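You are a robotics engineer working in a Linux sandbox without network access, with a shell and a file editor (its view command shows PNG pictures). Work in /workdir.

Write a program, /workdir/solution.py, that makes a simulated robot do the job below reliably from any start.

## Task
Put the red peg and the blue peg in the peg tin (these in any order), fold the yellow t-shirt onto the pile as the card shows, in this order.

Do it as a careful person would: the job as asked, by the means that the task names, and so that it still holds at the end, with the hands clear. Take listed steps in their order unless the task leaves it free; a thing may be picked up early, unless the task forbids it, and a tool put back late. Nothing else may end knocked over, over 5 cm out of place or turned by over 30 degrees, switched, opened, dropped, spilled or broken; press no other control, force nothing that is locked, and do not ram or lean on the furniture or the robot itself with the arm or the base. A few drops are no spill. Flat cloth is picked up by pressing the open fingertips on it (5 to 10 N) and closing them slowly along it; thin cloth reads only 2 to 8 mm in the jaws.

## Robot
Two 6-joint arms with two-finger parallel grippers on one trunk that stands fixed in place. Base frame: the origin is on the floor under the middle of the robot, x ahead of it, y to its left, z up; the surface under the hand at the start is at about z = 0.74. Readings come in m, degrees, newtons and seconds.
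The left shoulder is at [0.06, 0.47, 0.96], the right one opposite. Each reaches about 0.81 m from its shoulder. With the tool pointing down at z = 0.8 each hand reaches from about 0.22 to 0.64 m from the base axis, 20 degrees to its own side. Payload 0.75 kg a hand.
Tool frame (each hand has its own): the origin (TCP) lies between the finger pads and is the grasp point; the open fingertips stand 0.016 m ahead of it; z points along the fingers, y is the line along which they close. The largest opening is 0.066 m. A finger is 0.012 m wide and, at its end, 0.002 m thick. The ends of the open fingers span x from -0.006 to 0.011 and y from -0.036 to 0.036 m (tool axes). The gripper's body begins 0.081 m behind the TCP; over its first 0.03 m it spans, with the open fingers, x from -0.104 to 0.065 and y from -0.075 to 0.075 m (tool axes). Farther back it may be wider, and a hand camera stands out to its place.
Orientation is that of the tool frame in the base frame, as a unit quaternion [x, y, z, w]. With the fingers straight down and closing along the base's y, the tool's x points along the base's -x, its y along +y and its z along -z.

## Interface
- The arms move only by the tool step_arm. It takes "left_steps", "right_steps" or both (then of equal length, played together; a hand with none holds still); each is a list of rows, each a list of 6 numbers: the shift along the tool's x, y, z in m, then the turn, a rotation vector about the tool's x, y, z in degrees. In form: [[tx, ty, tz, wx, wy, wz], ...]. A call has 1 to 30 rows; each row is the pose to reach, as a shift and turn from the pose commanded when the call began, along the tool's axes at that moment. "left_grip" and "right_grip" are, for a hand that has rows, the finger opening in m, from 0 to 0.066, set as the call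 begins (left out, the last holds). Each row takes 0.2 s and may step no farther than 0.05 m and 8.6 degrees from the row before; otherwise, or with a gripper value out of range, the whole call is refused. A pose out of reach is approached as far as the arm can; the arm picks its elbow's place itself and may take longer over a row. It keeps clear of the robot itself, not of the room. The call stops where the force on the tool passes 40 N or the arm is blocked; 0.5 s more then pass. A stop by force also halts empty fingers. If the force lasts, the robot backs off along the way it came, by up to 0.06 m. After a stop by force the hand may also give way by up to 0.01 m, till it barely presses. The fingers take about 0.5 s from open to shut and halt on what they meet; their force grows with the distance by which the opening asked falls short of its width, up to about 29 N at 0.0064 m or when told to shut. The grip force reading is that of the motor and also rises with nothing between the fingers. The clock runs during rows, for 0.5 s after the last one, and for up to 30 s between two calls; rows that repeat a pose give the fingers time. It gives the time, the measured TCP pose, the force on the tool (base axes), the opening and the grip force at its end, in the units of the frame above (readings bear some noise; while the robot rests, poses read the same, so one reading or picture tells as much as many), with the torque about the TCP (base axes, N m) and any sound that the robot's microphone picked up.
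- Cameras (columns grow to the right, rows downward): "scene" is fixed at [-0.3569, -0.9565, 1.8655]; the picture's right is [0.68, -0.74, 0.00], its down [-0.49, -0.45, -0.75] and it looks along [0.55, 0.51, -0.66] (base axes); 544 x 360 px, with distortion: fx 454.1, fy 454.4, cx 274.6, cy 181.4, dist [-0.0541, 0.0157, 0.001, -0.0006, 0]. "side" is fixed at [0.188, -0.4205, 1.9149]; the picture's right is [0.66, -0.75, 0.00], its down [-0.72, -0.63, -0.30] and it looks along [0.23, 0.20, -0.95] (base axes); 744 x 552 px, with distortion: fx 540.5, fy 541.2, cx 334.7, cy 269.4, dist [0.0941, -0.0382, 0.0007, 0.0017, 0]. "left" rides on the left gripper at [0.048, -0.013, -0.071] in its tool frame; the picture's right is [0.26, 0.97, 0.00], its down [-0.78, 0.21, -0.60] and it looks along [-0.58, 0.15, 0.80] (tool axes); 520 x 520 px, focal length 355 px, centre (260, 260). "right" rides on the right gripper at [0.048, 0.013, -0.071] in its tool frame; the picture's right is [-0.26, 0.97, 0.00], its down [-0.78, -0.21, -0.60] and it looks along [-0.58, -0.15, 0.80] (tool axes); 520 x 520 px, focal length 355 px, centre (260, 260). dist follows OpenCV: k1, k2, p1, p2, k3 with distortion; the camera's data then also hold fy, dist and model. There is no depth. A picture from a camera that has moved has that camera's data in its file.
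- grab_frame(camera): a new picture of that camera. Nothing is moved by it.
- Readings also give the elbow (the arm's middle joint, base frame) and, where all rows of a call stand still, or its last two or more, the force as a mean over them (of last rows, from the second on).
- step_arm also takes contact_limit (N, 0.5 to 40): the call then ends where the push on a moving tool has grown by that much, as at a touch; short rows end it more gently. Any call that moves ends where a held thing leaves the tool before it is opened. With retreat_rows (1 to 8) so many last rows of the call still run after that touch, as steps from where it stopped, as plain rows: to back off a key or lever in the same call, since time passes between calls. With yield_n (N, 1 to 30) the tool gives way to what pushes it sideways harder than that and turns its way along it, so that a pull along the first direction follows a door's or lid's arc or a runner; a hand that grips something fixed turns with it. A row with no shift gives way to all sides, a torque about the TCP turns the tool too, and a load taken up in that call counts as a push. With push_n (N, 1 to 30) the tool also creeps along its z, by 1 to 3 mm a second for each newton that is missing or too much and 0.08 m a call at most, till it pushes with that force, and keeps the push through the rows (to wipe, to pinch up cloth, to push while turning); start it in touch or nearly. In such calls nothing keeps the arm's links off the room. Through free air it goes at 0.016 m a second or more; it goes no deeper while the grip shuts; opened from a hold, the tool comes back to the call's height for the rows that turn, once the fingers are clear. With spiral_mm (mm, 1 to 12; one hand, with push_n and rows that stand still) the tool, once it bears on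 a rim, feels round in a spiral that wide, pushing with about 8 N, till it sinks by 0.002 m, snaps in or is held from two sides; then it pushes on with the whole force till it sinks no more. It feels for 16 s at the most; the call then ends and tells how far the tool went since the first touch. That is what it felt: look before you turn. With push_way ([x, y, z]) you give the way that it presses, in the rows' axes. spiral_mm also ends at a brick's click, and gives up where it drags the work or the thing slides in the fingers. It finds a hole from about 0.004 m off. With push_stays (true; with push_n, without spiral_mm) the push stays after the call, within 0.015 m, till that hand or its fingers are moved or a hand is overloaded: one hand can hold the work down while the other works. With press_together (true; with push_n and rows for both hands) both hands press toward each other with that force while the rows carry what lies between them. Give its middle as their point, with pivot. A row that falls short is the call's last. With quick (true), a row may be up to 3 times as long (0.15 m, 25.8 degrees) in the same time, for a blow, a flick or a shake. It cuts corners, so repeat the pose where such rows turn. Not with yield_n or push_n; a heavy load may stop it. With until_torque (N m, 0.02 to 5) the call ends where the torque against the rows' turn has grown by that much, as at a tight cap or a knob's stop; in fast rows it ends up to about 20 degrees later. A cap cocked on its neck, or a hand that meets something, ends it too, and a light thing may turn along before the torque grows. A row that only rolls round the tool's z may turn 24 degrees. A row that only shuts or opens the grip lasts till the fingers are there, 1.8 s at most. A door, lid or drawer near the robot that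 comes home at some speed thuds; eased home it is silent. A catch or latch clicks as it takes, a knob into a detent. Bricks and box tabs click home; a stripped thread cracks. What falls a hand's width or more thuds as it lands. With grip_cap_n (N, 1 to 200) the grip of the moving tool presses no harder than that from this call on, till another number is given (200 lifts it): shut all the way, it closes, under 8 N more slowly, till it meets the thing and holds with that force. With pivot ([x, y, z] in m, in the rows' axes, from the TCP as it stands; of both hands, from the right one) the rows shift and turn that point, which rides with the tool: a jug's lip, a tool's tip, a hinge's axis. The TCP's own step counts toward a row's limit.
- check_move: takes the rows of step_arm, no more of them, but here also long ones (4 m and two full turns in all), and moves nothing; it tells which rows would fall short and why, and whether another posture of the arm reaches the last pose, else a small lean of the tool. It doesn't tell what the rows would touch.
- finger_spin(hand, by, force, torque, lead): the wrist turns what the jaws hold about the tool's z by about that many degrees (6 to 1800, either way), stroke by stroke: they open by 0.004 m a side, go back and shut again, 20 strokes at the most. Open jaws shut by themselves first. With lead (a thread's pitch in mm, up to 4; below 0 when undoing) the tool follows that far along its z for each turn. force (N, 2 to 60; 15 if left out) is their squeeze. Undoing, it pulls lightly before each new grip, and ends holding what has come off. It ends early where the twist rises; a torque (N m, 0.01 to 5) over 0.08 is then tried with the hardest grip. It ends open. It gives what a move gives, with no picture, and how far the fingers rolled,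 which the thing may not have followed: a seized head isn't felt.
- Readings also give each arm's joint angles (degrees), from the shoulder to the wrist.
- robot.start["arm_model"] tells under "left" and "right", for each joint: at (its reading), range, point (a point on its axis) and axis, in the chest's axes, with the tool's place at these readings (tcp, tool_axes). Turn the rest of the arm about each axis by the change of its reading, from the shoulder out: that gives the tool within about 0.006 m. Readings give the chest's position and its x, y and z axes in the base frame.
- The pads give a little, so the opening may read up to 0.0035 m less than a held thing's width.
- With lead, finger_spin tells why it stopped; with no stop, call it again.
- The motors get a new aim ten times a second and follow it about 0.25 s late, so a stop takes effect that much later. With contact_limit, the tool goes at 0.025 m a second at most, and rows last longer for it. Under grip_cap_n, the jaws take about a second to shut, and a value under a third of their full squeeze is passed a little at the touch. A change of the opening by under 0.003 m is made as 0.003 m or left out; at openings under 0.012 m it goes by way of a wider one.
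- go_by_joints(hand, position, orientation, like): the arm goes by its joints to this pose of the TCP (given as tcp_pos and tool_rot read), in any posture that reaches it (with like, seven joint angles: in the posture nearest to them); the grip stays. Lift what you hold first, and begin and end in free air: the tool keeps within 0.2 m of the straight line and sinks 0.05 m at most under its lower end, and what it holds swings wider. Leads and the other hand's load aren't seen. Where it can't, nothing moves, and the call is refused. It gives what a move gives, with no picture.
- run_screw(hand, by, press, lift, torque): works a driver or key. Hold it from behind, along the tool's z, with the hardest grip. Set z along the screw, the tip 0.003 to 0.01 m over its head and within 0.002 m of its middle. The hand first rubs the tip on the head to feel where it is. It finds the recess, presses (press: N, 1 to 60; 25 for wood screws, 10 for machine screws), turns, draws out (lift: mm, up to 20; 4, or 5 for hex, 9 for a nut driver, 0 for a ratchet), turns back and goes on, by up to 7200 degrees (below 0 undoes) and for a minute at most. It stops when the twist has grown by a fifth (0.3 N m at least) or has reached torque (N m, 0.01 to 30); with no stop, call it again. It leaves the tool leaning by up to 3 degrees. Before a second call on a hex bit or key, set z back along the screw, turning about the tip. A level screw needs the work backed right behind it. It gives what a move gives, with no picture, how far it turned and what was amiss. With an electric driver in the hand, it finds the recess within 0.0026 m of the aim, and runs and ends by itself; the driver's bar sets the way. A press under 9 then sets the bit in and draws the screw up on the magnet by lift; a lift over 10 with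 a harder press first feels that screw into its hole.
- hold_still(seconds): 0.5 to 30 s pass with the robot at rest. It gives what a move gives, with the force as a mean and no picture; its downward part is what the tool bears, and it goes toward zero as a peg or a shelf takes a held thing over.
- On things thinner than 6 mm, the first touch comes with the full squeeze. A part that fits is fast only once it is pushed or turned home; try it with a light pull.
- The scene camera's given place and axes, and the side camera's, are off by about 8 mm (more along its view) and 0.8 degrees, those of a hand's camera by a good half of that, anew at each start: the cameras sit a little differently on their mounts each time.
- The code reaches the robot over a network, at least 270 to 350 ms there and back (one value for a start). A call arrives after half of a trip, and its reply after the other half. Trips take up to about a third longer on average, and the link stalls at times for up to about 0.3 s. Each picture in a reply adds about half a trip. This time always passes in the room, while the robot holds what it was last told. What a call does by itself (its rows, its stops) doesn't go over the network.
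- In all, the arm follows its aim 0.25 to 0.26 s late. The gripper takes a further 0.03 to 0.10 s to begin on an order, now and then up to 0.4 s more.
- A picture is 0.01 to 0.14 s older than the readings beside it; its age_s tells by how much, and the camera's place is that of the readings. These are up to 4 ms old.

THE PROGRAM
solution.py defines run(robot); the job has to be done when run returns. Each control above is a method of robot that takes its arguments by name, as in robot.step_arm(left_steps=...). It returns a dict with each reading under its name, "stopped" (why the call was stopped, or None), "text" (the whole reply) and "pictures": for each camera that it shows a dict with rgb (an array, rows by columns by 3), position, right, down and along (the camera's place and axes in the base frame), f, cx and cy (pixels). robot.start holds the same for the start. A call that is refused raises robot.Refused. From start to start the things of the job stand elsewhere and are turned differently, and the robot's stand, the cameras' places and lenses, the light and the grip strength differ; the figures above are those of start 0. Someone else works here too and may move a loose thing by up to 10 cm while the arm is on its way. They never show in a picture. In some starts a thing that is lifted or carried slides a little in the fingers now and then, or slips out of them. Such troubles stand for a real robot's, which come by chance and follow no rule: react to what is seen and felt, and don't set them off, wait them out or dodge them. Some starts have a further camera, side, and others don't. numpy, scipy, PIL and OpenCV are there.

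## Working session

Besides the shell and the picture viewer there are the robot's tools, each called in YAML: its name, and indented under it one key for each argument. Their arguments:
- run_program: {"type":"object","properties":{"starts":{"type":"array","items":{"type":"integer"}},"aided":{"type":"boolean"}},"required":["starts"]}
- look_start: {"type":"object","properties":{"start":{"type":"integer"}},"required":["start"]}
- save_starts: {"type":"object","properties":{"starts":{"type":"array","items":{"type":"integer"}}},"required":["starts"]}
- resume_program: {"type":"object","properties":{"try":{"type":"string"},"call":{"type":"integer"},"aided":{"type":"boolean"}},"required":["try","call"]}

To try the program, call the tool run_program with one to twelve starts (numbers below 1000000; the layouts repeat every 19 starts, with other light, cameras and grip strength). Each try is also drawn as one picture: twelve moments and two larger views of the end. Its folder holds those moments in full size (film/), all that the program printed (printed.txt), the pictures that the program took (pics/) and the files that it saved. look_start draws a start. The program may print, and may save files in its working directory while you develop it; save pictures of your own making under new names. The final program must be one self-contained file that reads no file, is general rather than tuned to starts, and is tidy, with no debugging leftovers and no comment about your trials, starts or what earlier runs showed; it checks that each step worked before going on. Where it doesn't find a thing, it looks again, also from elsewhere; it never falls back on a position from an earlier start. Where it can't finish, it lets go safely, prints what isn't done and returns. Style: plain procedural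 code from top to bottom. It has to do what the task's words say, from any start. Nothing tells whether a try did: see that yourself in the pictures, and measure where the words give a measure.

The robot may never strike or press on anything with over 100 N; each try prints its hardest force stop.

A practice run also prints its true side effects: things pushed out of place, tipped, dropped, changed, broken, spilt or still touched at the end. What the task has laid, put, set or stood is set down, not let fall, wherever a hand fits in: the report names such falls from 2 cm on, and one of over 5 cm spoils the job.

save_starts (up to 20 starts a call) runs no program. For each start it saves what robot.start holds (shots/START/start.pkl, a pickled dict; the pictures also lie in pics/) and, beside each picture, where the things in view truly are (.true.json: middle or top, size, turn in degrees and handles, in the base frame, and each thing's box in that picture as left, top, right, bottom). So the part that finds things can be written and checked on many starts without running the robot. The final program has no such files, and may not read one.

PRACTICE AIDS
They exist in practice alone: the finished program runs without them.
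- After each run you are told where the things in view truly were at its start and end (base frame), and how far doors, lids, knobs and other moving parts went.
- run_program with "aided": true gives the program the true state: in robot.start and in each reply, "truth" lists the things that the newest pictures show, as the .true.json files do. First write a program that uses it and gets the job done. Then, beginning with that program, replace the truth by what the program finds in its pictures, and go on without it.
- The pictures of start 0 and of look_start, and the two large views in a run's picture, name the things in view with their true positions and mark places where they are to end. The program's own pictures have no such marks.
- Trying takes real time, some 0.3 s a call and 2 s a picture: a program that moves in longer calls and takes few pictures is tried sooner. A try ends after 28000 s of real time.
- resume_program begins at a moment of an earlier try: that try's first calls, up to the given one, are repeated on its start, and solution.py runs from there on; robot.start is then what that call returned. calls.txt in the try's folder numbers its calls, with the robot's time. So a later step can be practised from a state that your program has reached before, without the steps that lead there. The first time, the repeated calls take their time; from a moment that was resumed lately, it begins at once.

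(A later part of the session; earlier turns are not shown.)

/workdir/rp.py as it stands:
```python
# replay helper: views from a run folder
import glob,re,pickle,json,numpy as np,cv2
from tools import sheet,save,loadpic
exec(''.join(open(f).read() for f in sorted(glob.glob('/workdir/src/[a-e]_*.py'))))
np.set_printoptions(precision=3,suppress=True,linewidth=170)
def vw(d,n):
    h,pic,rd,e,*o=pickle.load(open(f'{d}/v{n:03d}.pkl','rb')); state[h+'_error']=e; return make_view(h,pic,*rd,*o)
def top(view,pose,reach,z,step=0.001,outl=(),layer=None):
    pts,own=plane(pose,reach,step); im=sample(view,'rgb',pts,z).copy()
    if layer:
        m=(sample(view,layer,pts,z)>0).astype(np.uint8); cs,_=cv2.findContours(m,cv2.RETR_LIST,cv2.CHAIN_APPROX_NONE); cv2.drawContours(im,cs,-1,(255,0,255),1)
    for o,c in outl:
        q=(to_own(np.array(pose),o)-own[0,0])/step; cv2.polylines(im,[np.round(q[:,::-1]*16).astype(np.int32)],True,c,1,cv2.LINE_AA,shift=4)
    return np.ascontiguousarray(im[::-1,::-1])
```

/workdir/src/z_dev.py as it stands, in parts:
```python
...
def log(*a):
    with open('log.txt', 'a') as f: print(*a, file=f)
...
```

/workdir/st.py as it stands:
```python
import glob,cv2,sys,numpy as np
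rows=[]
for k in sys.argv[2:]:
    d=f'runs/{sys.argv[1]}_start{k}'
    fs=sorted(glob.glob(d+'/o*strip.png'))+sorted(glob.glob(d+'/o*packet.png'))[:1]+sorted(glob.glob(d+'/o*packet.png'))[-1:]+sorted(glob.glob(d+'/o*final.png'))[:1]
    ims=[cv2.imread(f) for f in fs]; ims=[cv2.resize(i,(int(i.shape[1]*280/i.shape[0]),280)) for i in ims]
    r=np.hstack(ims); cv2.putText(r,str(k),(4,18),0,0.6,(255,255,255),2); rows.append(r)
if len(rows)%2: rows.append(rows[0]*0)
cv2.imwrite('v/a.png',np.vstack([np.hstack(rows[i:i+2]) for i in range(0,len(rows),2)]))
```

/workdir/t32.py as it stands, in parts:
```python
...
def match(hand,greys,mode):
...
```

View /workdir/v/a.png

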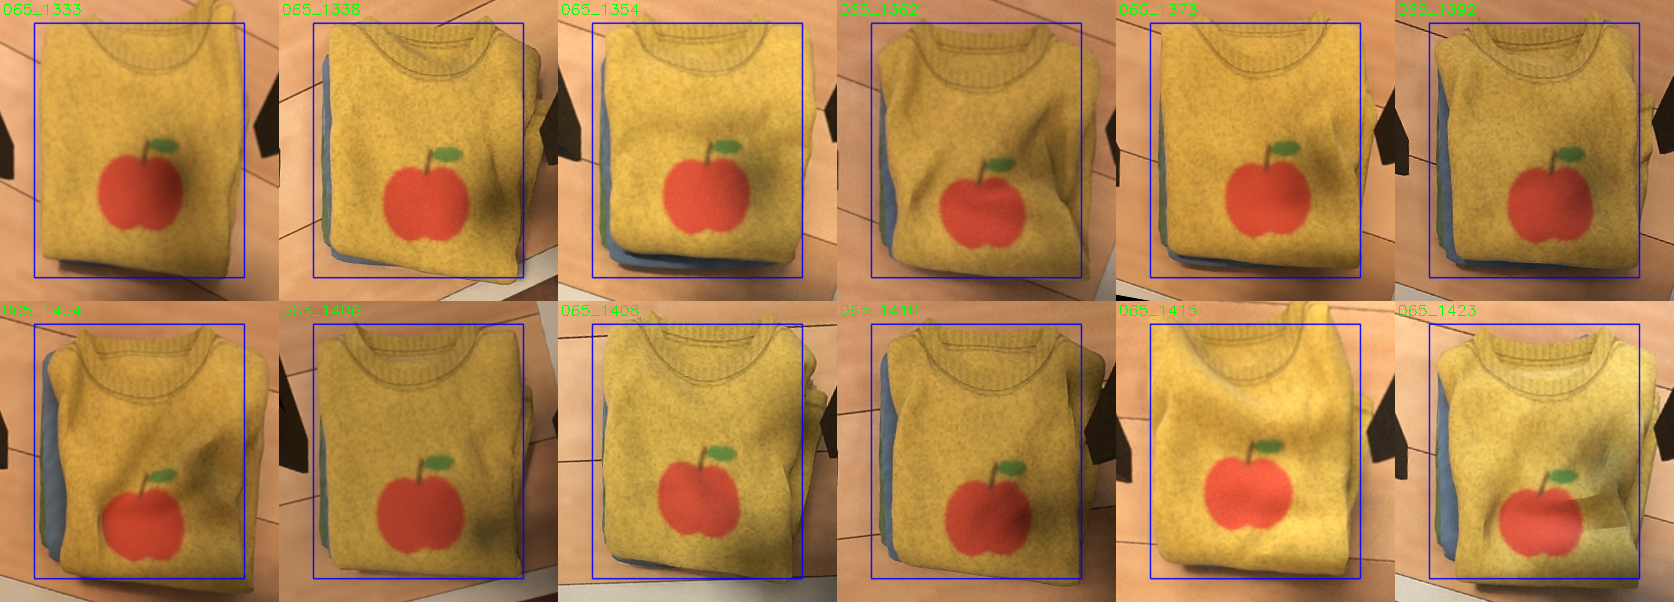

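```bash
cd /workdir; cat src/e_shirt.py
```

```text
# ---------------------------------------------------------------- shirt

FOLD_LINE = 0.086                               # the sides fold this far from the shirt's middle
CORNER_TRAVEL = 0.139                           # a corner of the hem is carried this far inward
HEM_TRAVEL = 0.34                               # and its middle this far toward the collar
# The hem's way: share of the distance, height, tilt of the hand.
HEM_WAY = [(0.04, 0.025, 3), (0.2, 0.07, -12), (0.4, 0.125, -25), (0.6, 0.145, -25), (0.8, 0.125, -20),
           (0.93, 0.08, -10), (1, 0.03, 0)]
# The fingertips' ways in smoothing the hem and the edge that was pinched: place, height.
HEM_STROKE = [(-0.11, 0.045), (-0.08, 0.022), (-0.05, 0.008), (-0.02, 0), (0.015, 0), (0.055, 0), (0.1, 0), (0.115, 0.04)]
EDGE_STROKE = [(0.0, 0.04), (0.015, 0.02), (0.03, 0.006), (0.05, 0), (0.1, 0), (0.115, 0.04)]
# The pinched edge's way in turning over: up (share of the width, height), then across the pile (place, height).
TURN_RISE = [(0, 0.005), (0.08, 0.03), (0.35, 0.08), (0.7, 0.128), (1, 0.155)]
TURN_ACROSS = [(0.115, 0.145), (0.02, 0.12), (-0.04, 0.092)]
LAYING_OFFSET = np.array([0.004, 0.0])          # the hand aims this far off its mark on the pile,
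LAYING_DRIFT = np.array([0.002, -0.001])        # and this much more for each degree that its wrist is off sideways
TURN_DISTANCE = 0.27                            # between the middles of the folded shirt and the pile before that
FOLDED_SIZE = np.array([0.218, 0.18])
CORNERS = np.array([(1, 1), (1, -1), (-1, -1), (-1, 1)]) * FOLDED_SIZE / 2
WEIGHT = np.array([-0.01, 0.0])                 # the folded shirt's middle of weight,
SPREAD = 0.076                                  # and how far its weight lies from there on the mean
# Where its edges hold all its layers together: outward heading, share of the way from the edge's middle.
TUG_PLACES = [*product((180, -90), np.linspace(-0.3, 0.3, 7)), (90, 0.2), (90, 0.3)]
PINCH_LEANS = (0, 2, 3.5)                       # how far the hand leans in each try at pinching a flat edge
CLOSING = (0.05, 0.035, 0.022)                  # the stages in which the fingers close on the folded shirt
TOLERANCE = 0.025
FOLLOW = 0.45


def arc(start, end, first, last, rise, count):
    """Fingertip poses along a half ellipse from one point to another."""
    shares = np.linspace(0, 1, count + 1)[1:]
    return [tips_at(start + (end - start) * (1 - np.cos(np.pi * s)) / 2 + UP * rise * np.sin(np.pi * s),
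                    between(first, last, (1 - np.cos(np.pi * s)) / 2)) for s in shares]


def holds_cloth(least=0.0012):
    return least < gap("right") < 0.018


def shut(poses, hold):
    """Shuts the right hand, and again if a stop has halted its fingers."""
    if not move("right", poses, step=0.02, grip=0.0, hold=hold):
        move("right", [], grip=0.0, hold=hold)


def carry(path, step):
    """Takes the pinched cloth along a path, going on more slowly after a stop.  Tells whether it is still held."""
    for _ in range(3):
        if move("right", path, step=step):
            break
        nearest = int(np.argmin([np.linalg.norm(position - reading("right")[0]) for position, _ in path]))
        path, step = path[min(nearest + 1, len(path) - 1):], 0.6 * step
    return holds_cloth()


def let_go(shift, opening):
    """Opens the right hand a little and brushes the fingers off the cloth."""
    position, orientation = aim("right")
    move("right", [(position, orientation), (position + shift, orientation)], step=0.011, grip=opening)
    position, orientation = aim("right")
    move("right", [(position + UP * 0.05, orientation)], step=0.03)


def survey(pose, u, distance):
    return look("right", on(pose, u, 0), distance, pose[2] + 8)


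def close_edge(edge, outward, orientation, z):
    """Looks at an edge of the cloth from just over it and gives where it really is."""
    view = hover("right", edge - 0.015 * way(outward), orientation, 0.065)
    offset = edge_offset(view, edge, outward, z)
    return edge if offset is None else edge + offset * way(outward)


def pinch_edge(edge, inward, orientation, follow, stages):
    """With one finger on the table just outside an edge and one on the cloth, scoops up all its layers.

    While the fingers close, the hand follows the inner one by this share.  Gives the point where they meet.
    """
    across = orientation[:, 1] * -np.sign(orientation[:, 1] @ inward)

    def outer_tip(width):
        return edge + inward * ((OPEN - width) * -(across @ inward) * follow - 0.008)

    def stance(width, offset):
        return tips_at(outer_tip(width) - across * width / 2 + offset, orientation)

    move("right", [stance(OPEN, UP * 0.03)], grip=OPEN)
    offset = press(*stance(OPEN, 0), 5.5)
    for width in stages:
        move("right", [stance(width, offset)], step=0.02, grip=width)
        offset = offset + UP * softness(edge) * max(state["reply"]["right_force"][2] - 15, 0)
    shut([stance(0.006, offset)], 2)
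    return outer_tip(0.006)


def pinch_flat(grip, inward, orientation, lean):
    """Lays the open fingertips astride a flat edge, sweeps the outer one in to `grip` and pinches there.

    A lean of the hand sets the outer finger lower, so that it doesn't pass over the cloth.
    """
    orientation = leaning(orientation, bearing(inward), lean)
    position = tips_at(grip - 0.02 * inward, orientation)[0]
    move("right", [(position + UP * 0.03, orientation)], grip=0.04)
    offset = press(position, orientation, 6)
    move("right", [(position + offset + 0.02 * inward, orientation)], step=0.007, hold=1)
    shut([], 3)
    if not holds_cloth():
        let_go(UP * 0.02, 0.04)
        return False
    return True


def slide(pose, goal, u, v, height):
    """Lays the open fingertips on the cloth at (u, v) and slides it over the table from one pose to another."""
    start, end = on(pose, u, v, height), on(goal, u, v, height)
    first, last = upright("right", [start, start + UP * 0.05], pose[2]), upright("right", [end], goal[2])
    travel("right", *tips_at(start + UP * 0.045, first))
    move("right", [tips_at(start, first)], step=0.012)
    end = end + 0.008 * (end - start) / max(np.linalg.norm(end - start), 0.02)
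    move("right", [tips_at(end, last)], step=0.02, hold=1)
    move("right", [tips_at(end + UP * 0.045, last)], step=0.025)


def over_sleeve(shirt, side):
    """A close view of a sleeve.  side: 1 left, -1 right."""
    heading = shirt[2] + SLEEVE_ANGLE * side
    point = on(shirt, *SLEEVE_GRIP * [1, side]) + 0.02 * way(heading + 90 * side) - 0.03 * way(heading)
    return hover("right", point, upright("right", [point + UP * 0.1], heading), 0.1)


def locate_shirt():
    """Finds the open shirt, and calibrates the right wrist on it."""
    for spot in ((0.42, -0.25), (0.45, -0.1), (0.45, -0.4), (0.55, -0.25)):
        shirt = find_shirt(look("right", at_height(spot, TABLE), 0.5, 12))
        if shirt is None:
            continue
        close = over_sleeve(shirt, -1)
        near = find_sleeve(close, shirt, -1)
        if near is None:
            continue
        left = look("right", on(near, 0.26, 0.19), 0.3)
        above = survey(near, 0.2, 0.48)
        far = find_shirt(above)
        if far is not None:
            return calibrate([above, close, left], far, near, "yellow", SHIRT, TABLE + 0.002)
    return None


def locate_pile(pile=None):
    """Finds the pile from near by, and first from high above if need be."""
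    for spot in (None, (0.44, -0.66), (0.44, -0.52), (0.5, -0.8), (0.58, -0.6)):
        if spot is not None:
            pile = find_pile(look("right", at_height(spot, TABLE), 0.42))
        if pile is not None:
            pile = find_pile(look("right", at_height(pile, PILE_TOP), 0.3, pile[2] + 5))
        if pile is not None:
            return pile
    return None


def fold_corner(shirt, side):
    """Takes a corner of the hem to just beyond the shirt's middle."""
    inward = way(shirt[2] - 90 * side)
    edge = on(shirt, 0.035, 0.167 * side)
    first = upright("right", [edge + UP * z + inward * d for z in (-0.01, 0.06) for d in (0, 0.03)], shirt[2])
    for lean in PINCH_LEANS:
        grip = close_edge(edge, shirt[2] + 90 * side, first, TABLE + 0.002) + 0.025 * inward
        if pinch_flat(grip, inward, first, lean):
            end = grip + CORNER_TRAVEL * inward + UP * 0.015
            held = carry(arc(grip + UP * 0.006, end, first, upright("right", [end + 0.03 * inward], shirt[2]), 0.03, 6), 0.02)
            let_go(0.03 * inward + UP * 0.004, 0.02)
            if held:
                return True
    return False


def fold_sleeve(shirt, side):
    """Lays a sleeve, which has swung toward the hem with its corner, on the shirt's middle."""
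    seen = turned(shirt, NECK * [1, side], 17 * side)
    for lean in PINCH_LEANS:
        found = find_sleeve(over_sleeve(seen, side), seen, side, range(-18, 19, 3))
        if found is None:
            continue
        seen = found
        heading = seen[2] + SLEEVE_ANGLE * side
        grip, inward = on(seen, *SLEEVE_GRIP * [1, side]), way(heading - 90 * side)
        first = upright("right", [grip - UP * 0.015 - inward * d for d in (0, 0.02)], heading)
        if pinch_flat(grip, inward, first, lean):
            reach = SLEEVE_GRIP[1] - FOLD_LINE
            end = on(shirt, SLEEVE_GRIP[0] - 0.005, (FOLD_LINE - reach + 0.02) * side, 0.017)
            beyond, brush = end + 0.008 * way(shirt[2]) + UP * 0.007, 0.03 * way(shirt[2] - 90 * side) + UP * 0.004
            last = upright("right", [beyond, end + brush], shirt[2] - SLEEVE_ANGLE * side)
            held = carry(arc(grip + UP * 0.008, beyond, first, last, 0.4 * reach, 8) + [tips_at(end, last)], 0.02)
            let_go(brush, 0.02)
            if held:
                return True
    return False


def working_place(shirt, pile):
    """Where the half folded shirt should lie so that its left sleeve and its hem are within reach."""
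    goal = shirt.copy()
    corners = to_base(pile, FOLDED)
    while (np.linalg.norm(to_base(goal, (0.28, 0.175)) - SHOULDER["right"][:2]) > 0.675
           and to_own(goal, corners)[:, 1].max() < -0.15):
        goal[1] -= 0.005
    return goal


def gather(strip, u, amount):
    """Draws the hem toward the collar by pushing up a loose pleat, while the front finger holds the cloth at u."""
    front, along = on(strip, u, 0, 0.004), way(strip[2])
    orientation = upright("right", [front - 0.04 * along], strip[2], -90)
    travel("right", *tips_at(front - along * OPEN / 2 + UP * 0.04, orientation))
    offset = press(*tips_at(front - along * OPEN / 2, orientation), 5.5)
    for width in (OPEN - amount / 2, OPEN - amount):
        move("right", [tips_at(front - along * width / 2 + offset, orientation)], step=0.02, grip=width)
    move("right", [tips_at(front - along * width / 2 + UP * 0.05, orientation)], step=0.02)


def close_hem(hem, heading):
    over = upright("right", [hem + 0.015 * way(heading) + UP * 0.065], heading, -90)
    return close_edge(hem, heading + 180, over, TABLE + 0.004)


def fold_hem_up(strip, length):
    """Pinches the hem's middle and rolls it forward, low over the shirt, to the shoulders."""
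    hem, along = on(strip, -length / 2, 0.004, 0.001), way(strip[2])
    end = on(strip, HEM_TRAVEL - length / 2, 0.009, 0.001)
    pleat = -0.045 + 0.5 * (0.28 - hem[0])
    for limit in (0.272, 0.26, 0.25):
        if hem[0] > limit:
            break
        gather(strip, pleat, min(0.284 - hem[0], 0.045))
        hem, pleat = close_hem(hem + along * min(0.275 - hem[0], 0.035), strip[2]), pleat - 0.03
    for _ in range(3):
        hem = close_hem(hem, strip[2])
        first = upright("right", [hem + (OPEN / 2 - 0.017) * along], strip[2], -90, 7)
        grip = pinch_edge(hem, along, first, 0.8, OPEN * np.array([0.8, 0.6, 0.4, 0.25]))
        if holds_cloth(0.002):
            break
        let_go(UP * 0.02, 0.05)
    else:
        return False

    def stop(share, height, tilt):
        point = grip + (end - (grip - hem) - grip) * share + UP * height
        return tips_at(point, upright("right", [point, point + 0.03 * along], strip[2], -90, tilt))

    held = carry([stop(*knot) for knot in HEM_WAY[:3]], 0.03)
    end = end - along * np.clip(18 * (gap("right") - 0.007), 0, 0.04)       # a thick pinch holds more of the length
    held = held and carry([stop(*knot) for knot in HEM_WAY[3:]], 0.03)
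    beyond = end - (grip - hem) + 0.05 * along + UP * 0.032
    last = upright("right", [beyond, beyond + UP * 0.05], strip[2], -90)
    move("right", [aim("right"), tips_at(beyond, last)], step=0.011, grip=0.025)
    move("right", [tips_at(beyond + UP * 0.05, last)], step=0.03)
    return held


def comb(pose, stroke, height):
    """Draws the open fingertips just over the folded shirt, along a pose's heading, to lay flat what stands up."""
    points = [point for point in (on(pose, u, 0, height + z) for u, z in stroke) if point[0] > 0.235]
    orientation = upright("right", points, pose[2])
    travel("right", *tips_at(points[0], orientation))
    for point in points[1:]:
        trail = state["right"][0] - reading("right")[0]
        move("right", [tips_at(point + trail, orientation)], step=0.015)


def turning_place(pile, table_edge):
    """Where the folded shirt should lie before it is turned over: square with the pile, on its left."""
    goal = np.array([*to_base(pile, (0, TURN_DISTANCE)), pile[2]])
    goal[0] += max(0.0, table_edge - to_base(goal, FOLDED)[:, 0].min())
    return goal


def turning_path(packet, width, depth, pile, tilt, slant):
    """Tool poses that stand the folded shirt up on its right edge and draw it, turned over, onto the pile.

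    depth: how far inside its left edge it is pinched.  slant: how far the fingers lean back at the end.
    """
    pinch, edge = 0.0004 * slant, -width / 2 - 0.0005 * slant
    du, dv = LAYING_OFFSET + LAYING_DRIFT * state["right_error"][1]
    stops = [(on(packet, pinch, -width / 2 + (width - depth) * (1 - share), z), packet[2], -20 + (20 + slant) * share)
             for share, z in TURN_RISE]
    stops += [(on(pile, pinch + du, v + dv, z), pile[2], slant)
              for v, z in TURN_ACROSS + [(edge + depth, 0.06), (edge - 0.015, 0.07)]]
    return [tips_at(point, leaning(facing(heading, tilt), heading + 90, lean)) for point, heading, lean in stops]


def turn_onto_pile(packet, width, pile):
    """Pinches the folded shirt's left edge, swings it up and over, and lays it down across the pile."""
    for tilt, slant in sorted(product(range(0, 34, 3), (18, 12, 6, 0)), key=lambda pair: 1.5 * pair[0] - pair[1]):
        path = turning_path(packet, width, 0.056 * FOLLOW - 0.01, pile, tilt, slant)
        if all(feasible("right", *pose) for pose in path):
            break
    position, first = path[0]
    pinch, inward = to_own(packet, position + TIP * first[:, 2])[0], way(packet[2] - 90)
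    for _ in range(3):
        edge = close_edge(on(packet, pinch, width / 2, 0.001), packet[2] + 90, first, TABLE + 0.008)
        grip = pinch_edge(edge, inward, first, FOLLOW, CLOSING)
        if holds_cloth(0.004):
            break
        move("right", [(reading("right")[0] + UP * 0.015, first)], step=0.01)
        let_go(UP * 0.02, OPEN)
    else:
        return False
    packet = np.array([*to_base((edge[0], edge[1], packet[2]), (-pinch, -width / 2)), packet[2]])
    path = turning_path(packet, width, (grip - edge) @ inward, pile, tilt, slant)
    held = carry(path[1:-1], 0.03)
    let_go(path[-1][0] - path[-2][0], 0.035)
    return held


def askew(packet, pile):
    """How far the worst corner of the folded shirt lies from its place on the pile."""
    return np.abs(to_own(pile, to_base(packet, CORNERS)) - CORNERS).max()


def tugged(packet, place, pull):
    """The pose that the folded shirt takes when a place on it is drawn aside, both given in its own frame."""
    lever = np.array([[0, -1], [1, 0]]) @ (place - WEIGHT) / SPREAD
    turn = lever @ pull / (1 + lever @ lever)
    return turned(np.array([*to_base(packet, pull - turn * lever), packet[2]]), WEIGHT, np.degrees(turn / SPREAD))


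def plan_tug(packet, size, pile):
    """The place on the shirt's edge, its outward heading and the pull that best square the shirt on the pile.

    The pile has to show beside that place, for the outer finger to stand on.  None if no pull gains much.
    """
    least, plan = askew(packet, pile) - 0.006, None
    for outward, along in TUG_PLACES:
        if outward != -90 and askew(packet, pile) < 0.022:                  # a pinch on the other edges leaves a dent
            continue
        place = (unit(outward) / 2 + along * unit(outward + 90)) * size
        if (FOLDED_SIZE / 2 * unit(outward) - to_own(pile, to_base(packet, place))) @ unit(outward) < 0.008:
            continue
        for angle, length in product(range(-60, 61, 10), np.arange(0.008, 0.04, 0.003)):
            pull = length * unit(outward + angle)
            cost = askew(tugged(packet, place - 0.025 * unit(outward), pull), pile) + 0.03 * length + 0.005 * (outward != -90)
            if cost < least:
                least, plan = cost, (place, outward, pull)
    return plan


def tug(packet, place, outward, pull):
    """Pinches an edge of the shirt on the pile and draws it aside."""
    edge, inward = on(packet, *place, PILE_TOP - TABLE + 0.001), -way(packet[2] + outward)
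    roll = -90 if outward == 180 else 0
    choices = [leaning(facing(packet[2], tilt, roll), bearing(inward), 7) for tilt in sorted(range(-20, 45), key=abs)]
    first = next((c for c in choices if feasible("right", *tips_at(edge, c))), choices[0])
    last = Rotation.from_euler("z", tugged(packet, place, pull)[2] - packet[2], degrees=True).as_matrix() @ first
    pinch_edge(close_edge(edge, packet[2] + outward, first, PILE_TOP + 0.015), inward, first, 0.8, CLOSING)
    start = reading("right")[0]
    end = start + on(packet, *pull) - on(packet, 0, 0) + 0.004 * inward     # the pinch itself draws the edge out a little
    move("right", [(start + UP * 0.02, first), (end + UP * 0.02, last), (end + UP * 0.008, last)], step=0.01)
    let_go(UP * 0.012 - 0.03 * inward, 0.035)


def smooth_on(pile):
    """Strokes flat the edge by which the shirt was carried onto the pile."""
    for u in (-0.028, 0):
        comb(np.array([*to_base(pile, (u, 0)), pile[2] - 90]), EDGE_STROKE, PILE_TOP - TABLE + 0.033)


def measure_on_pile(pile):
    return measure_cloth(look("right", at_height(pile, PILE_TOP), 0.36, pile[2] + 5), PILE_TOP + 0.012, pile)


def bring_to(packet, goal):
    """Slides the folded shirt till it lies near a pose.  Gives its pose and size, or None."""
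    for attempt in range(4):
        found = measure_cloth(survey(packet, 0, 0.36), TABLE + 0.012, packet)
        if found is None:
            return None
        packet, size, _ = found
        if (np.linalg.norm(goal[:2] - packet[:2]) < 0.03 and abs(goal[2] - packet[2]) < 10) or attempt == 3:
            return packet, size
        slide(packet, goal, 0, 0, 0.006)
        packet = goal


def fold_sides_in(shirt, pile):
    """Gives the pose and size of the strip that this leaves, or None."""
    if not (fold_corner(shirt, -1) and fold_sleeve(shirt, -1)):
        return None
    for attempt in range(3):
        shirt = find_shirt(look("right", on(shirt, 0.19, 0.05), 0.48, shirt[2] + 8), -0.04)
        if shirt is None:
            return None
        goal = working_place(shirt, pile)
        if np.linalg.norm(goal[:2] - shirt[:2]) < 0.018 or attempt == 2:
            break
        for u in (0.33, 0.11):
            slide(shirt, goal, u, -0.04, -0.002)
        shirt = goal
    if not (fold_corner(shirt, 1) and fold_sleeve(shirt, 1)):
        return None
    strip = np.array([*to_base(shirt, (0.22, 0)), shirt[2]])
    return measure_cloth(survey(strip, -0.03, 0.48), TABLE + 0.006, strip)


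def fold_shirt():
    """Gives None when the shirt lies folded on the pile, else what is amiss."""
    shirt = locate_shirt()
    if shirt is None:
        return "the t-shirt was not found"
    pile = locate_pile()
    if pile is None:
        return "the pile was not found"

    found = fold_sides_in(shirt, pile)
    if found is None or found[1][1] > FOLDED_SIZE[1] + TOLERANCE:
        return "the t-shirt's sides are not folded in"
    strip, size, _ = found

    if not fold_hem_up(strip, size[0]):
        return "the t-shirt's hem could not be held"
    goal = turning_place(pile, shirt[0] - 0.02)
    found = bring_to(np.array([*to_base(strip, (0.11, 0)), strip[2]]), goal)
    for ahead, height in ((0, 0.032), (0.02, 0.028)):
        if found is not None:
            comb(np.array([*to_base(found[0], (ahead, 0)), found[0][2]]), HEM_STROKE, height)
            found = bring_to(found[0], goal)
    if found is None or np.any(found[1] > FOLDED_SIZE + [2 * TOLERANCE, TOLERANCE]):
        return "the t-shirt's hem is not folded up"
    packet, size = found

    pile = locate_pile(pile)
    if pile is None:
        return "the pile was not found again"
    if not turn_onto_pile(packet, size[1], pile):
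        return "the folded t-shirt could not be held"
    smooth_on(pile)
    found = measure_on_pile(pile)
    for _ in range(2):
        plan = None if found is None or askew(found[0], pile) < 0.016 else plan_tug(*found[:2], pile)
        if plan is None:
            break
        tug(found[0], *plan)
        found = measure_on_pile(pile)
    if found is None:
        return "the folded t-shirt is not on the pile"
    if askew(found[0], pile) > TOLERANCE or np.abs(found[1] - FOLDED_SIZE).max() > TOLERANCE:
        return "the folded t-shirt does not lie square on the pile"
    return None


# ---------------------------------------------------------------- the job

def park(hand):
    travel(hand, np.array([0.34, -0.43 * MIRROR[hand], 1.06]), facing(0))


def run(robot):
    state.clear()
    state.update(robot=robot, reply=robot.start)
    for hand in SHOULDER:
        state[hand] = reading(hand)
        if hand in robot.start["pictures"]:
            make_view(hand, robot.start["pictures"][hand], *reading(hand))

    park("left")
    shirt = locate_shirt()
    park("right")
    if shirt is not None:
        calibrate_left(shirt)

    missing = put_pegs_in_tin()
    park("left")
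    if missing:
        print("Not done: the tin lacks the " + " and the ".join(missing) + " peg, and the t-shirt is not folded.")
        return

    problem = fold_shirt()
    park("right")
    print("Done." if problem is None else "Not done: " + problem + ".")
```

```bash
cd /workdir; cat build.sh; cat src/z_dev.py; cat var/so2.py; cat fin2.py; cat pr.py; cat sh2.py
```

```text
#!/bin/bash
# build.sh [variant file] : dev build;  build.sh final : clean build
cd /workdir
if [ "$1" = final ]; then cat src/[a-e]_*.py > solution.py; else cat src/[a-e]_*.py src/z_dev.py $1 > solution.py; fi
python3 -c "import ast;ast.parse(open('solution.py').read())" && wc -l solution.py


# ---- development hooks
import os, re, time, pickle
np.set_printoptions(precision=4, suppress=True, linewidth=200)
K = int(re.search(r'start(\d+)', os.getcwd()).group(1)) if 'start' in os.getcwd() else 0
def log(*a):
    with open('log.txt', 'a') as f: print(*a, file=f)
def _short(x):
    if isinstance(x, dict): return 'view'
    if isinstance(x, (tuple, list)): return '(' + ','.join(_short(y) for y in x) + ')' if len(x) < 6 else '[..]'
    if isinstance(x, np.ndarray): return str(x.round(3)) if x.size <= 3 else '#'
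    return f'{x:.4f}' if isinstance(x, float) else str(x)
def _trace(name):
    f = globals()[name]
    def g(*a, **k):
        r = f(*a, **k); log(f"{state['reply']['time']:.1f} #{state.get('calls',0)} {name}{_short(a)} -> {_short(r)}"); return r
    globals()[name] = g
_move = move
def move(hand, poses, **k):
    r = _move(hand, poses, **k); y = state['reply']; p = reading(hand)[0]
    log(f"      mv t={y['time']:.1f} #{state.get('calls',0)} p={p} d={((p-state[hand][0])*1000).round().astype(int)} F={y[hand+'_force']} gap={gap(hand)}", '' if r else 'STOP ' + str(y['stopped']) + ' '.join(l for l in y['text'].split('\n') if 'out of reach' in l), [l for l in y['text'].split('\n') if 'sound' in l.lower() or 'heard' in l] or '')
    return r
def dump(view, pose, reach, z, tag, outl=()):
    pts, own = plane(pose, reach, 0.001); im = sample(view, 'rgb', pts, z).copy()
    for o, c in outl:
        q = (to_own(np.array(pose), o) - own[0, 0]) / 0.001; cv2.polylines(im, [np.round(q[:, ::-1] * 16).astype(np.int32)], True, c, 1, cv2.LINE_AA, shift=4)
    state['n'] = state.get('n', 0) + 1; cv2.imwrite(f"o{state['n']:02d}_{tag}.png", im[::-1, ::-1, ::-1])
_mc = measure_cloth
def measure_cloth(view, z, guess):
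    r = _mc(view, z, guess)
    if r is not None:
        box = to_base(r[0], np.array([(1, 1), (1, -1), (-1, -1), (-1, 1)]) * r[1] / 2)
        if z > PILE_TOP:
            dump(view, guess, (0.17, 0.15), z, 'final', [(box, (255, 0, 0)), (to_base(guess, FOLDED), (0, 0, 255))]); log('FINAL', (to_own(guess, r[0]) * 1000).round(), round(r[0][2] - guess[2], 1), (r[1] * 1000).round(), round(len(r[2]) * 4e-6 / np.prod(r[1]), 3), 'askew', round(askew(r[0], guess) * 1000))
        elif r[1][0] > 0.33: dump(view, r[0], (0.25, 0.15), z, 'strip', [(box, (255, 0, 0))])
        else: dump(view, r[0], (0.17, 0.15), z, 'packet', [(box, (255, 0, 0))])
    return r
_fs = find_shirt
def find_shirt(view, left_of=-1.0):
    r = _fs(view, left_of)
    if left_of > -1 and r is not None: dump(view, (*to_base(r, (0.22, 0.06)), r[2]), (0.25, 0.22), TABLE + .003, 'half', [(to_base(r, SHIRT), (255, 0, 0))])
    return r
_fsl = find_sleeve
def find_sleeve(view, shirt, side, *a):
    r = _fsl(view, shirt, side, *a)
    if a: dump(view, (*to_base(shirt, (0.3, 0.19 * side)), shirt[2]), (0.11, 0.11), TABLE + .003, 'sl' + 'RxL'[side + 1], [(to_base(shirt, SHIRT), (255, 0, 0))] + ([] if r is None else [(to_base(r, SHIRT), (0, 0, 255))]))
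    return r
_cal = calibrate
def calibrate(views, *a):
    r = _cal(views, *a); log('ERR', views[0]['hand'], state[views[0]['hand'] + '_error']); return r
_cl = calibrate_left
def calibrate_left(s):
    _cl(s); log('ERR left', state['left_error'])
for _n in 'tin_stayed lower_to find_tin find_peg in_tin carry_peg calibrate gather find_shirt find_sleeve find_pile fold_corner fold_sleeve press slide measure_cloth edge_offset pinch_edge fold_hem_up turn_onto_pile plan_tug tug'.split(): _trace(_n)
_tpth = turning_path
def turning_path(*a):
    state['turn'] = a[4:]; return _tpth(*a)
_top = turn_onto_pile
def turn_onto_pile(*a):
    r = _top(*a); log('TURN', *state['turn']); return r
class _Count:
    def __init__(s, r): s.r = r; s.start = r.start; s.Refused = r.Refused
    def step_arm(s, **k): state['calls'] = state.get('calls', 0) + 1; return s.r.step_arm(**k)
    def grab_frame(s, **k):
        state['calls'] = state.get('calls', 0) + 1; r = s.r.grab_frame(**k)
        if 'truth' in r: pickle.dump(r['truth'], open(f"t{state['calls']:03d}.pkl", 'wb'))
        return r
_tp = take_picture
def take_picture(hand):
    v = _tp(hand); y = state['reply']
    pickle.dump((hand, y['pictures'][hand], reading(hand), state.get(hand + '_error', np.zeros(3)), gap(hand) > OPEN - 0.003), open(f"v{state['calls']:03d}.pkl", 'wb')); return v
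_run = run
def run(robot):
    if 'variant' in globals(): variant()
    _run(_Count(robot))
_so = smooth_on
def smooth_on(pile):
    measure_on_pile(pile); _so(pile)
def run(robot):
    global FOLLOW
    robot = _Count(robot)
    state.clear(); state.update(robot=robot, reply=robot.start)
    for hand in SHOULDER:
        state[hand] = reading(hand)
        make_view(hand, robot.start["pictures"][hand], *reading(hand))
    FOLLOW = 0.3 if K in (1373, 1338, 1362, 1354, 1415, 1404) else 0.45
    log('VAR', FOLLOW)
    park('left')
    print(FOLLOW, fold_shirt())
# fin2.py cols RUN_startK ... : last view on the pile
import sys
from rp import *
ims=[]; cols=int(sys.argv[1]); res=0.0009
for a in sys.argv[2:]:
  for d in sorted(glob.glob(f'runs/{a}*')):
    L=open(d+'/log.txt').read().split('\n'); l=[l for l in L if 'measure_cloth' in l and '0.7940' in l]
    if not l: continue
    l=l[-1]; n=int(re.search(r'#(\d+)',l).group(1)); p=[float(x) for x in re.search(r'\[(.*?)\]',l).group(1).split()]
    state.clear(); v=vw(d,n); im=top(v,p,(0.135,0.125),PILE_TOP+.008,res,outl=[(to_base(p,np.array([(1,1),(1,-1),(-1,-1),(-1,1)])*[.1145,.0945]),(0,0,255))]); cv2.putText(im,d[5:].replace('start',''),(2,14),0,0.5,(0,255,0),1); ims.append(im)
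while len(ims)%cols: ims.append(ims[0]*0)
cv2.imwrite('v/a.png',np.vstack([np.hstack(ims[i:i+cols]) for i in range(0,len(ims),cols)])[...,::-1])
# pr.py RUN... : protrusions of the laid shirt (beyond its median edges, and beyond the pile)
import sys
from rp import *
out=[]
for a in sys.argv[1:]:
  for d in sorted(glob.glob(f'runs/{a}*')):
    T=open(d+'/log.txt').read(); L=T.split('\n'); l=[l for l in L if 'measure_cloth' in l and '0.7940' in l]
    if not l: continue
    l=l[-1]; n=int(re.search(r'#(\d+)',l).group(1)); p=np.array([float(x) for x in re.search(r'\[(.*?)\]',l).group(1).split()])
    state.clear()
    for f in sorted(glob.glob(d+'/v*.pkl')):
        if pickle.load(open(f,'rb'))[0]=='right' and int(f[-7:-4])<n and (int(f[-7:-4])<6 or int(f[-7:-4])>n-60): vw(d,int(f[-7:-4]))
    v=vw(d,n); r=measure_cloth(v,PILE_TOP+0.008,p)
    if r is None: continue
    best=None
    for h in np.arange(-10,10.1,1):
        q=to_own(np.array([*r[0][:2],p[2]+h]),r[2]); lo,hi=np.percentile(q,(4,96),axis=0)
        if best is None or np.prod(hi-lo)<best[0]: best=(np.prod(hi-lo),q,h)
    q=best[1]; res=[]
    for ax,s in ((1,1),(1,-1),(0,1),(0,-1)):
        o=q[:,1-ax]; bins=np.round(o/0.004).astype(int); prof=np.array([(s*q[bins==b,ax]).max() for b in np.unique(bins) if (bins==b).sum()>20])
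        res.append(prof.max()-np.median(prof))
    w=to_own(p,r[2]); ov=[w[:,1].max()-.0945,-w[:,1].min()-.0945,w[:,0].max()-.1145,-w[:,0].min()-.1145]
    print(d[5:],'stick L R far near',(np.array(res)*1000).round().astype(int),'over pile',(np.array(ov)*1000).round().astype(int),'yaw',best[2]); out.append([*res,*ov])
print((np.percentile(out,(50,90,100),axis=0)*1000).round())
# sh2.py RUN : per try, the truth's hem corners, top and the measured pose
import sys
from rp import *
for d in sorted(glob.glob(f'runs/{sys.argv[1]}*')):
    T=open(d+'/log.txt').read(); s=''; ms=list(re.finditer(r'#(\d+) measure_cloth\(view,(\S+?),\[.*?\]\) -> \(\[(.*?)\],\[(.*?)\]',T))
    F=[m for m in ms if float(m.group(2))>.78]; P=[m for m in ms if float(m.group(2))<.78][-1:]
    for m in P+F:
        p=np.array(m.group(3).split(),float)
        y=[t for t in pickle.load(open(f'{d}/t{int(m.group(1)):03d}.pkl','rb')) if t['name']=='yellow t-shirt'][0]
        c=to_own(p,np.array(y['own_corners']))*1000
        s+=f" | {c[0,1]:3.0f} {c[1,1]:3.0f} top {y['top_z']:.3f}"
    print(d[-4:],re.search('VAR (.*)',T).group(1),s,'|',[re.sub(r' +',' ',l[6:]) for l in T.split('\n') if l.startswith('FINAL')][1:],re.findall(r' tug\(.*?\],\[.*?\],(-?\d+)',T))
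```

```bash
cd /workdir; python3 sh2.py 065; python3 pr.py 065; python3 st.py 065 1333 1415; grep -h "TURN" runs/065*/log.txt
```

```text
1333 0.45  |   6  -2 top 0.778 |  55  -8 top 0.817 |  54 -10 top 0.817 | ['[ 9. -2.] -0.5 [235. 178.] 0.823 askew 10'] []
1338 0.3  |  14   0 top 0.788 |  47 -15 top 0.823 |  47 -16 top 0.821 | ['[ 1. -11.] -3.5 [220. 181.] 0.934 askew 18'] []
1354 0.3  |  -2 -18 top 0.793 |   7 -11 top 0.820 |   8 -10 top 0.820 | ['[ 10. -10.] -1.5 [209. 180.] 0.841 askew 13'] []
1362 0.3  |  14  -3 top 0.780 | -32 -13 top 0.829 | -33 -14 top 0.818 | -35 -16 top 0.827 | ['[ -1. -23.] 7.0 [219. 182.] 0.82 askew 37', '[ -2. -11.] -1.0 [217. 184.] 0.842 askew 13'] ['90']
1373 0.3  |   8  -4 top 0.791 |  56  -6 top 0.829 |  56  -7 top 0.825 | ['[ 6. -9.] 0.5 [216. 180.] 0.954 askew 10'] []
1392 0.45  |  13  -4 top 0.792 |   7 -12 top 0.821 |   7 -11 top 0.821 | ['[ 5. -10.] 2.5 [214. 174.] 0.936 askew 15'] []
1404 0.3  |  16  16 top 0.788 | -11 -37 top 0.816 | -10 -37 top 0.814 | -10 -37 top 0.820 | ['[ 2. -25.] -2.0 [222. 182.] 0.825 askew 29', '[ -9. -17.] -2.0 [223. 182.] 0.851 askew 20'] ['90']
1406 0.45  |  11 -16 top 0.790 | -19  -3 top 0.828 | -19  -3 top 0.825 | ['[-2. -6.] 1.5 [217. 181.] 0.831 askew 9'] []
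1408 0.45  |   8   7 top 0.789 |  82 -19 top 0.829 |  83 -18 top 0.825 | ['[ 4. -9.] -3.5 [221. 185.] 0.939 askew 16'] []
1410 0.45  |  16   8 top 0.783 | -34 -23 top 0.817 | -35 -24 top 0.817 | ['[ -2. -13.] -2.0 [219. 177.] 0.93 askew 17'] []
1415 0.3  |   5  15 top 0.784 |  58 -38 top 0.831 |  58 -37 top 0.826 | ['[8. 1.] 2.5 [233. 184.] 0.825 askew 12'] []
1423 0.45  |  17  12 top 0.785 |   1 -13 top 0.823 |   1 -13 top 0.820 |   1 -13 top 0.825 | ['[ -2. -18.] -2.0 [222. 175.] 0.826 askew 22', '[-10. -13.] -0.5 [219. 179.] 0.926 askew 13'] ['90']
065_start1333 stick L R far near [ 3  9 25 12] over pile [-5  4 24  2] yaw -1.0
065_start1338 stick L R far near [10  7 15  6] over pile [-15  16   6   4] yaw -5.0
065_start1354 stick L R far near [11  7  9  3] over pile [-12  12   8 -14] yaw -3.0
065_start1362 stick L R far near [10 10 14  9] over pile [-6 16  3  3] yaw 1.0
065_start1373 stick L R far near [ 3  9  7 10] over pile [-9 13  8 -8] yaw 2.0
065_start1392 stick L R far near [ 9 16 11  9] over pile [ -6  12   7 -10] yaw 3.0
065_start1404 stick L R far near [11 10 12  9] over pile [-15  22  -2  13] yaw 0.0
065_start1406 stick L R far near [ 9 12 11  5] over pile [-4  8  2 -1] yaw 0.0
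065_start1408 stick L R far near [10 10 12  7] over pile [-10  18   8   3] yaw -5.0
065_start1410 stick L R far near [ 6 16 11 10] over pile [-16  17   3   6] yaw 0.0
065_start1415 stick L R far near [ 4 17 19 10] over pile [ 2  7 25 -5] yaw 3.0
065_start1423 stick L R far near [15 11 13  4] over pile [-7 16 -4  8] yaw 0.0
[[ 9. 10. 12.  9. -8. 14.  7.  2.]
 [11. 16. 19. 10. -5. 18. 23.  8.]
 [15. 17. 25. 12.  2. 22. 25. 13.]]
TURN 3 6
TURN 0 18
TURN 0 18
TURN 0 6
TURN 0 18
TURN 0 18
TURN 0 18
TURN 0 18
TURN 0 18
TURN 0 18
TURN 6 0
TURN 0 18
```

View /workdir/v/a.png

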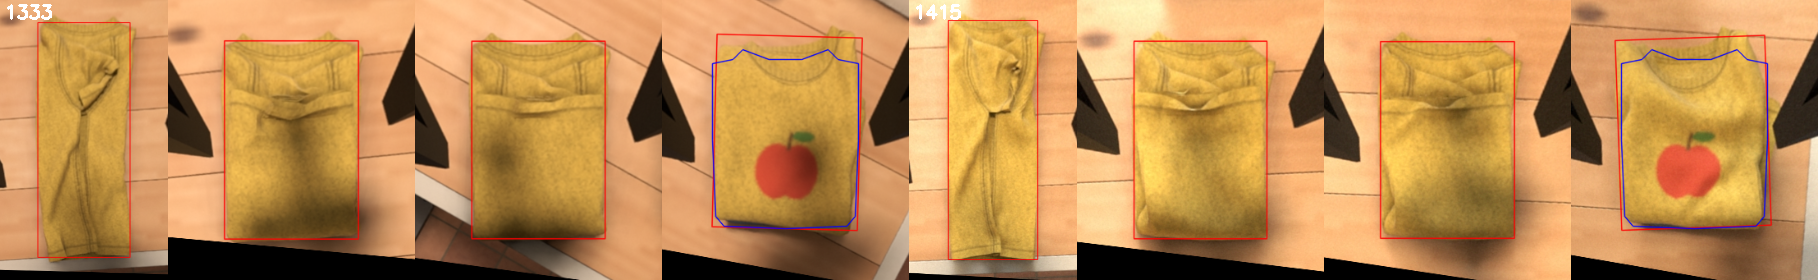

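```bash
cd /workdir; ls runs | cut -d_ -f1 | uniq -c | tail -15; python3 pr.py 058 059 060 061 062 063 064 065 > /tmp/pr.txt; python3 - <<'E'
import re,glob,collections,numpy as np
rows=[]
for l in open('/tmp/pr.txt'):
    m=re.match(r'(\S+) stick L R far near \[(.*?)\] over pile \[(.*?)\]',l)
    if not m: continue
    T=open(f'/workdir/runs/{m.group(1)}/log.txt').read(); t=re.findall(r'TURN (\d+) (\d+)',T)
    K=int(m.group(1).split('start')[1])
    if t: rows.append((int(t[-1][1]),int(t[-1][0]),K%19,m.group(1),m.group(2),m.group(3)))
for r in sorted(rows): print(r)
E
```

```text
      1 051
     12 052
      1 053
      1 054
      1 055
      1 056
     12 057
     12 058
      1 059
      1 060
      1 061
      1 062
     12 063
     12 064
     12 065
(0, 0, 6, '063_start1412', ' 6 25 12 15', ' 7  5  7 -2')
(0, 0, 18, '058_start1367', ' 3 11 10  5', ' 5  0 11 -3')
(0, 0, 18, '063_start1405', ' 5 12 11  5', '-2  8  5  0')
(0, 3, 9, '064_start1415', '14 15 12 10', ' 8  1  8 -1')
(0, 6, 9, '063_start1415', '11 14 12 10', ' 6  5 12  4')
(0, 6, 9, '065_start1415', ' 4 17 19 10', ' 2  7 25 -5')
(6, 0, 13, '058_start1362', ' 6 18 13 12', ' 8  7 11  1')
(6, 0, 13, '064_start1362', ' 7  5 13  2', ' 5 -7  8 -1')
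(6, 0, 13, '065_start1362', '10 10 14  9', '-6 16  3  3')
(6, 3, 3, '064_start1333', ' 5 13 11 11', ' 5 -3  0 -3')
(6, 3, 3, '065_start1333', ' 3  9 25 12', '-5  4 24  2')
(18, 0, 0, '058_start1349', ' 6  4 11  4', ' 4 -3  6 -1')
(18, 0, 0, '063_start1406', ' 9 17 11  6', ' 8  5 10 -2')
(18, 0, 0, '064_start1406', '10  5 16  5', ' 4 -7 11  1')
(18, 0, 0, '065_start1406', ' 9 12 11  5', '-4  8  2 -1')
(18, 0, 1, '058_start1350', ' 4 12  9  6', ' 1 -2  6 -3')
(18, 0, 1, '063_start1407', ' 3 16 13  4', '1 1 2 6')
(18, 0, 2, '063_start1408', ' 9 15 15  7', '15  6  6  7')
(18, 0, 2, '064_start1408', ' 5  9 10 10', '-3  3 12  5')
(18, 0, 2, '065_start1408', '10 10 12  7', '-10  18   8   3')
(18, 0, 4, '063_start1410', ' 6 17 11  2', '4 4 7 4')
(18, 0, 4, '064_start1410', '12 14 13  6', '-1 16 12 -1')
(18, 0, 4, '065_start1410', ' 6 16 11 10', '-16  17   3   6')
(18, 0, 5, '058_start1354', ' 6 16 11  3', ' 6  1  7 -9')
(18, 0, 5, '058_start1373', ' 5 13 11  1', ' 5  5 10 -8')
(18, 0, 5, '058_start1392', ' 8 16  8 13', '10  6  7  1')
(18, 0, 5, '064_start1354', '13  5 12  7', '  9   2   5 -11')
(18, 0, 5, '064_start1373', '12 12 10  7', ' 9  9  7 -4')
(18, 0, 5, '064_start1392', '16  9 16 18', ' 5 13 13  1')
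(18, 0, 5, '065_start1354', '11  7  9  3', '-12  12   8 -14')
(18, 0, 5, '065_start1373', ' 3  9  7 10', '-9 13  8 -8')
(18, 0, 5, '065_start1392', ' 9 16 11  9', ' -6  12   7 -10')
(18, 0, 8, '064_start1338', '22 10 27  5', '-6 23  6  2')
(18, 0, 8, '065_start1338', '10  7 15  6', '-15  16   6   4')
(18, 0, 10, '058_start1359', '10 12 12 14', '5 2 5 9')
(18, 0, 10, '063_start1416', '15 11 12  8', '-2 15  8  5')
(18, 0, 12, '058_start1361', '12  4 11  2', '-10  -1   3  -9')
(18, 0, 14, '058_start1363', ' 5 13 10  4', ' -5   4  10 -11')
(18, 0, 16, '063_start1403', '13 20 14  8', '31  2 11  3')
(18, 0, 17, '063_start1404', '17 23 15  9', ' 6 17  5  7')
(18, 0, 17, '063_start1423', ' 5 18 14 14', '-12  16  10  11')
(18, 0, 17, '064_start1404', ' 8  9 15  5', '-25  15 -12  15')
(18, 0, 17, '064_start1423', '25 17 18  2', ' 7  9 -7  3')
(18, 0, 17, '065_start1404', '11 10 12  9', '-15  22  -2  13')
(18, 0, 17, '065_start1423', '15 11 13  4', '-7 16 -4  8')
(18, 3, 15, '058_start1364', ' 3 26 13 12', ' 4 12 11 -5')
(18, 3, 15, '063_start1402', '13 11 10  7', ' 4  4 12 -3')
```

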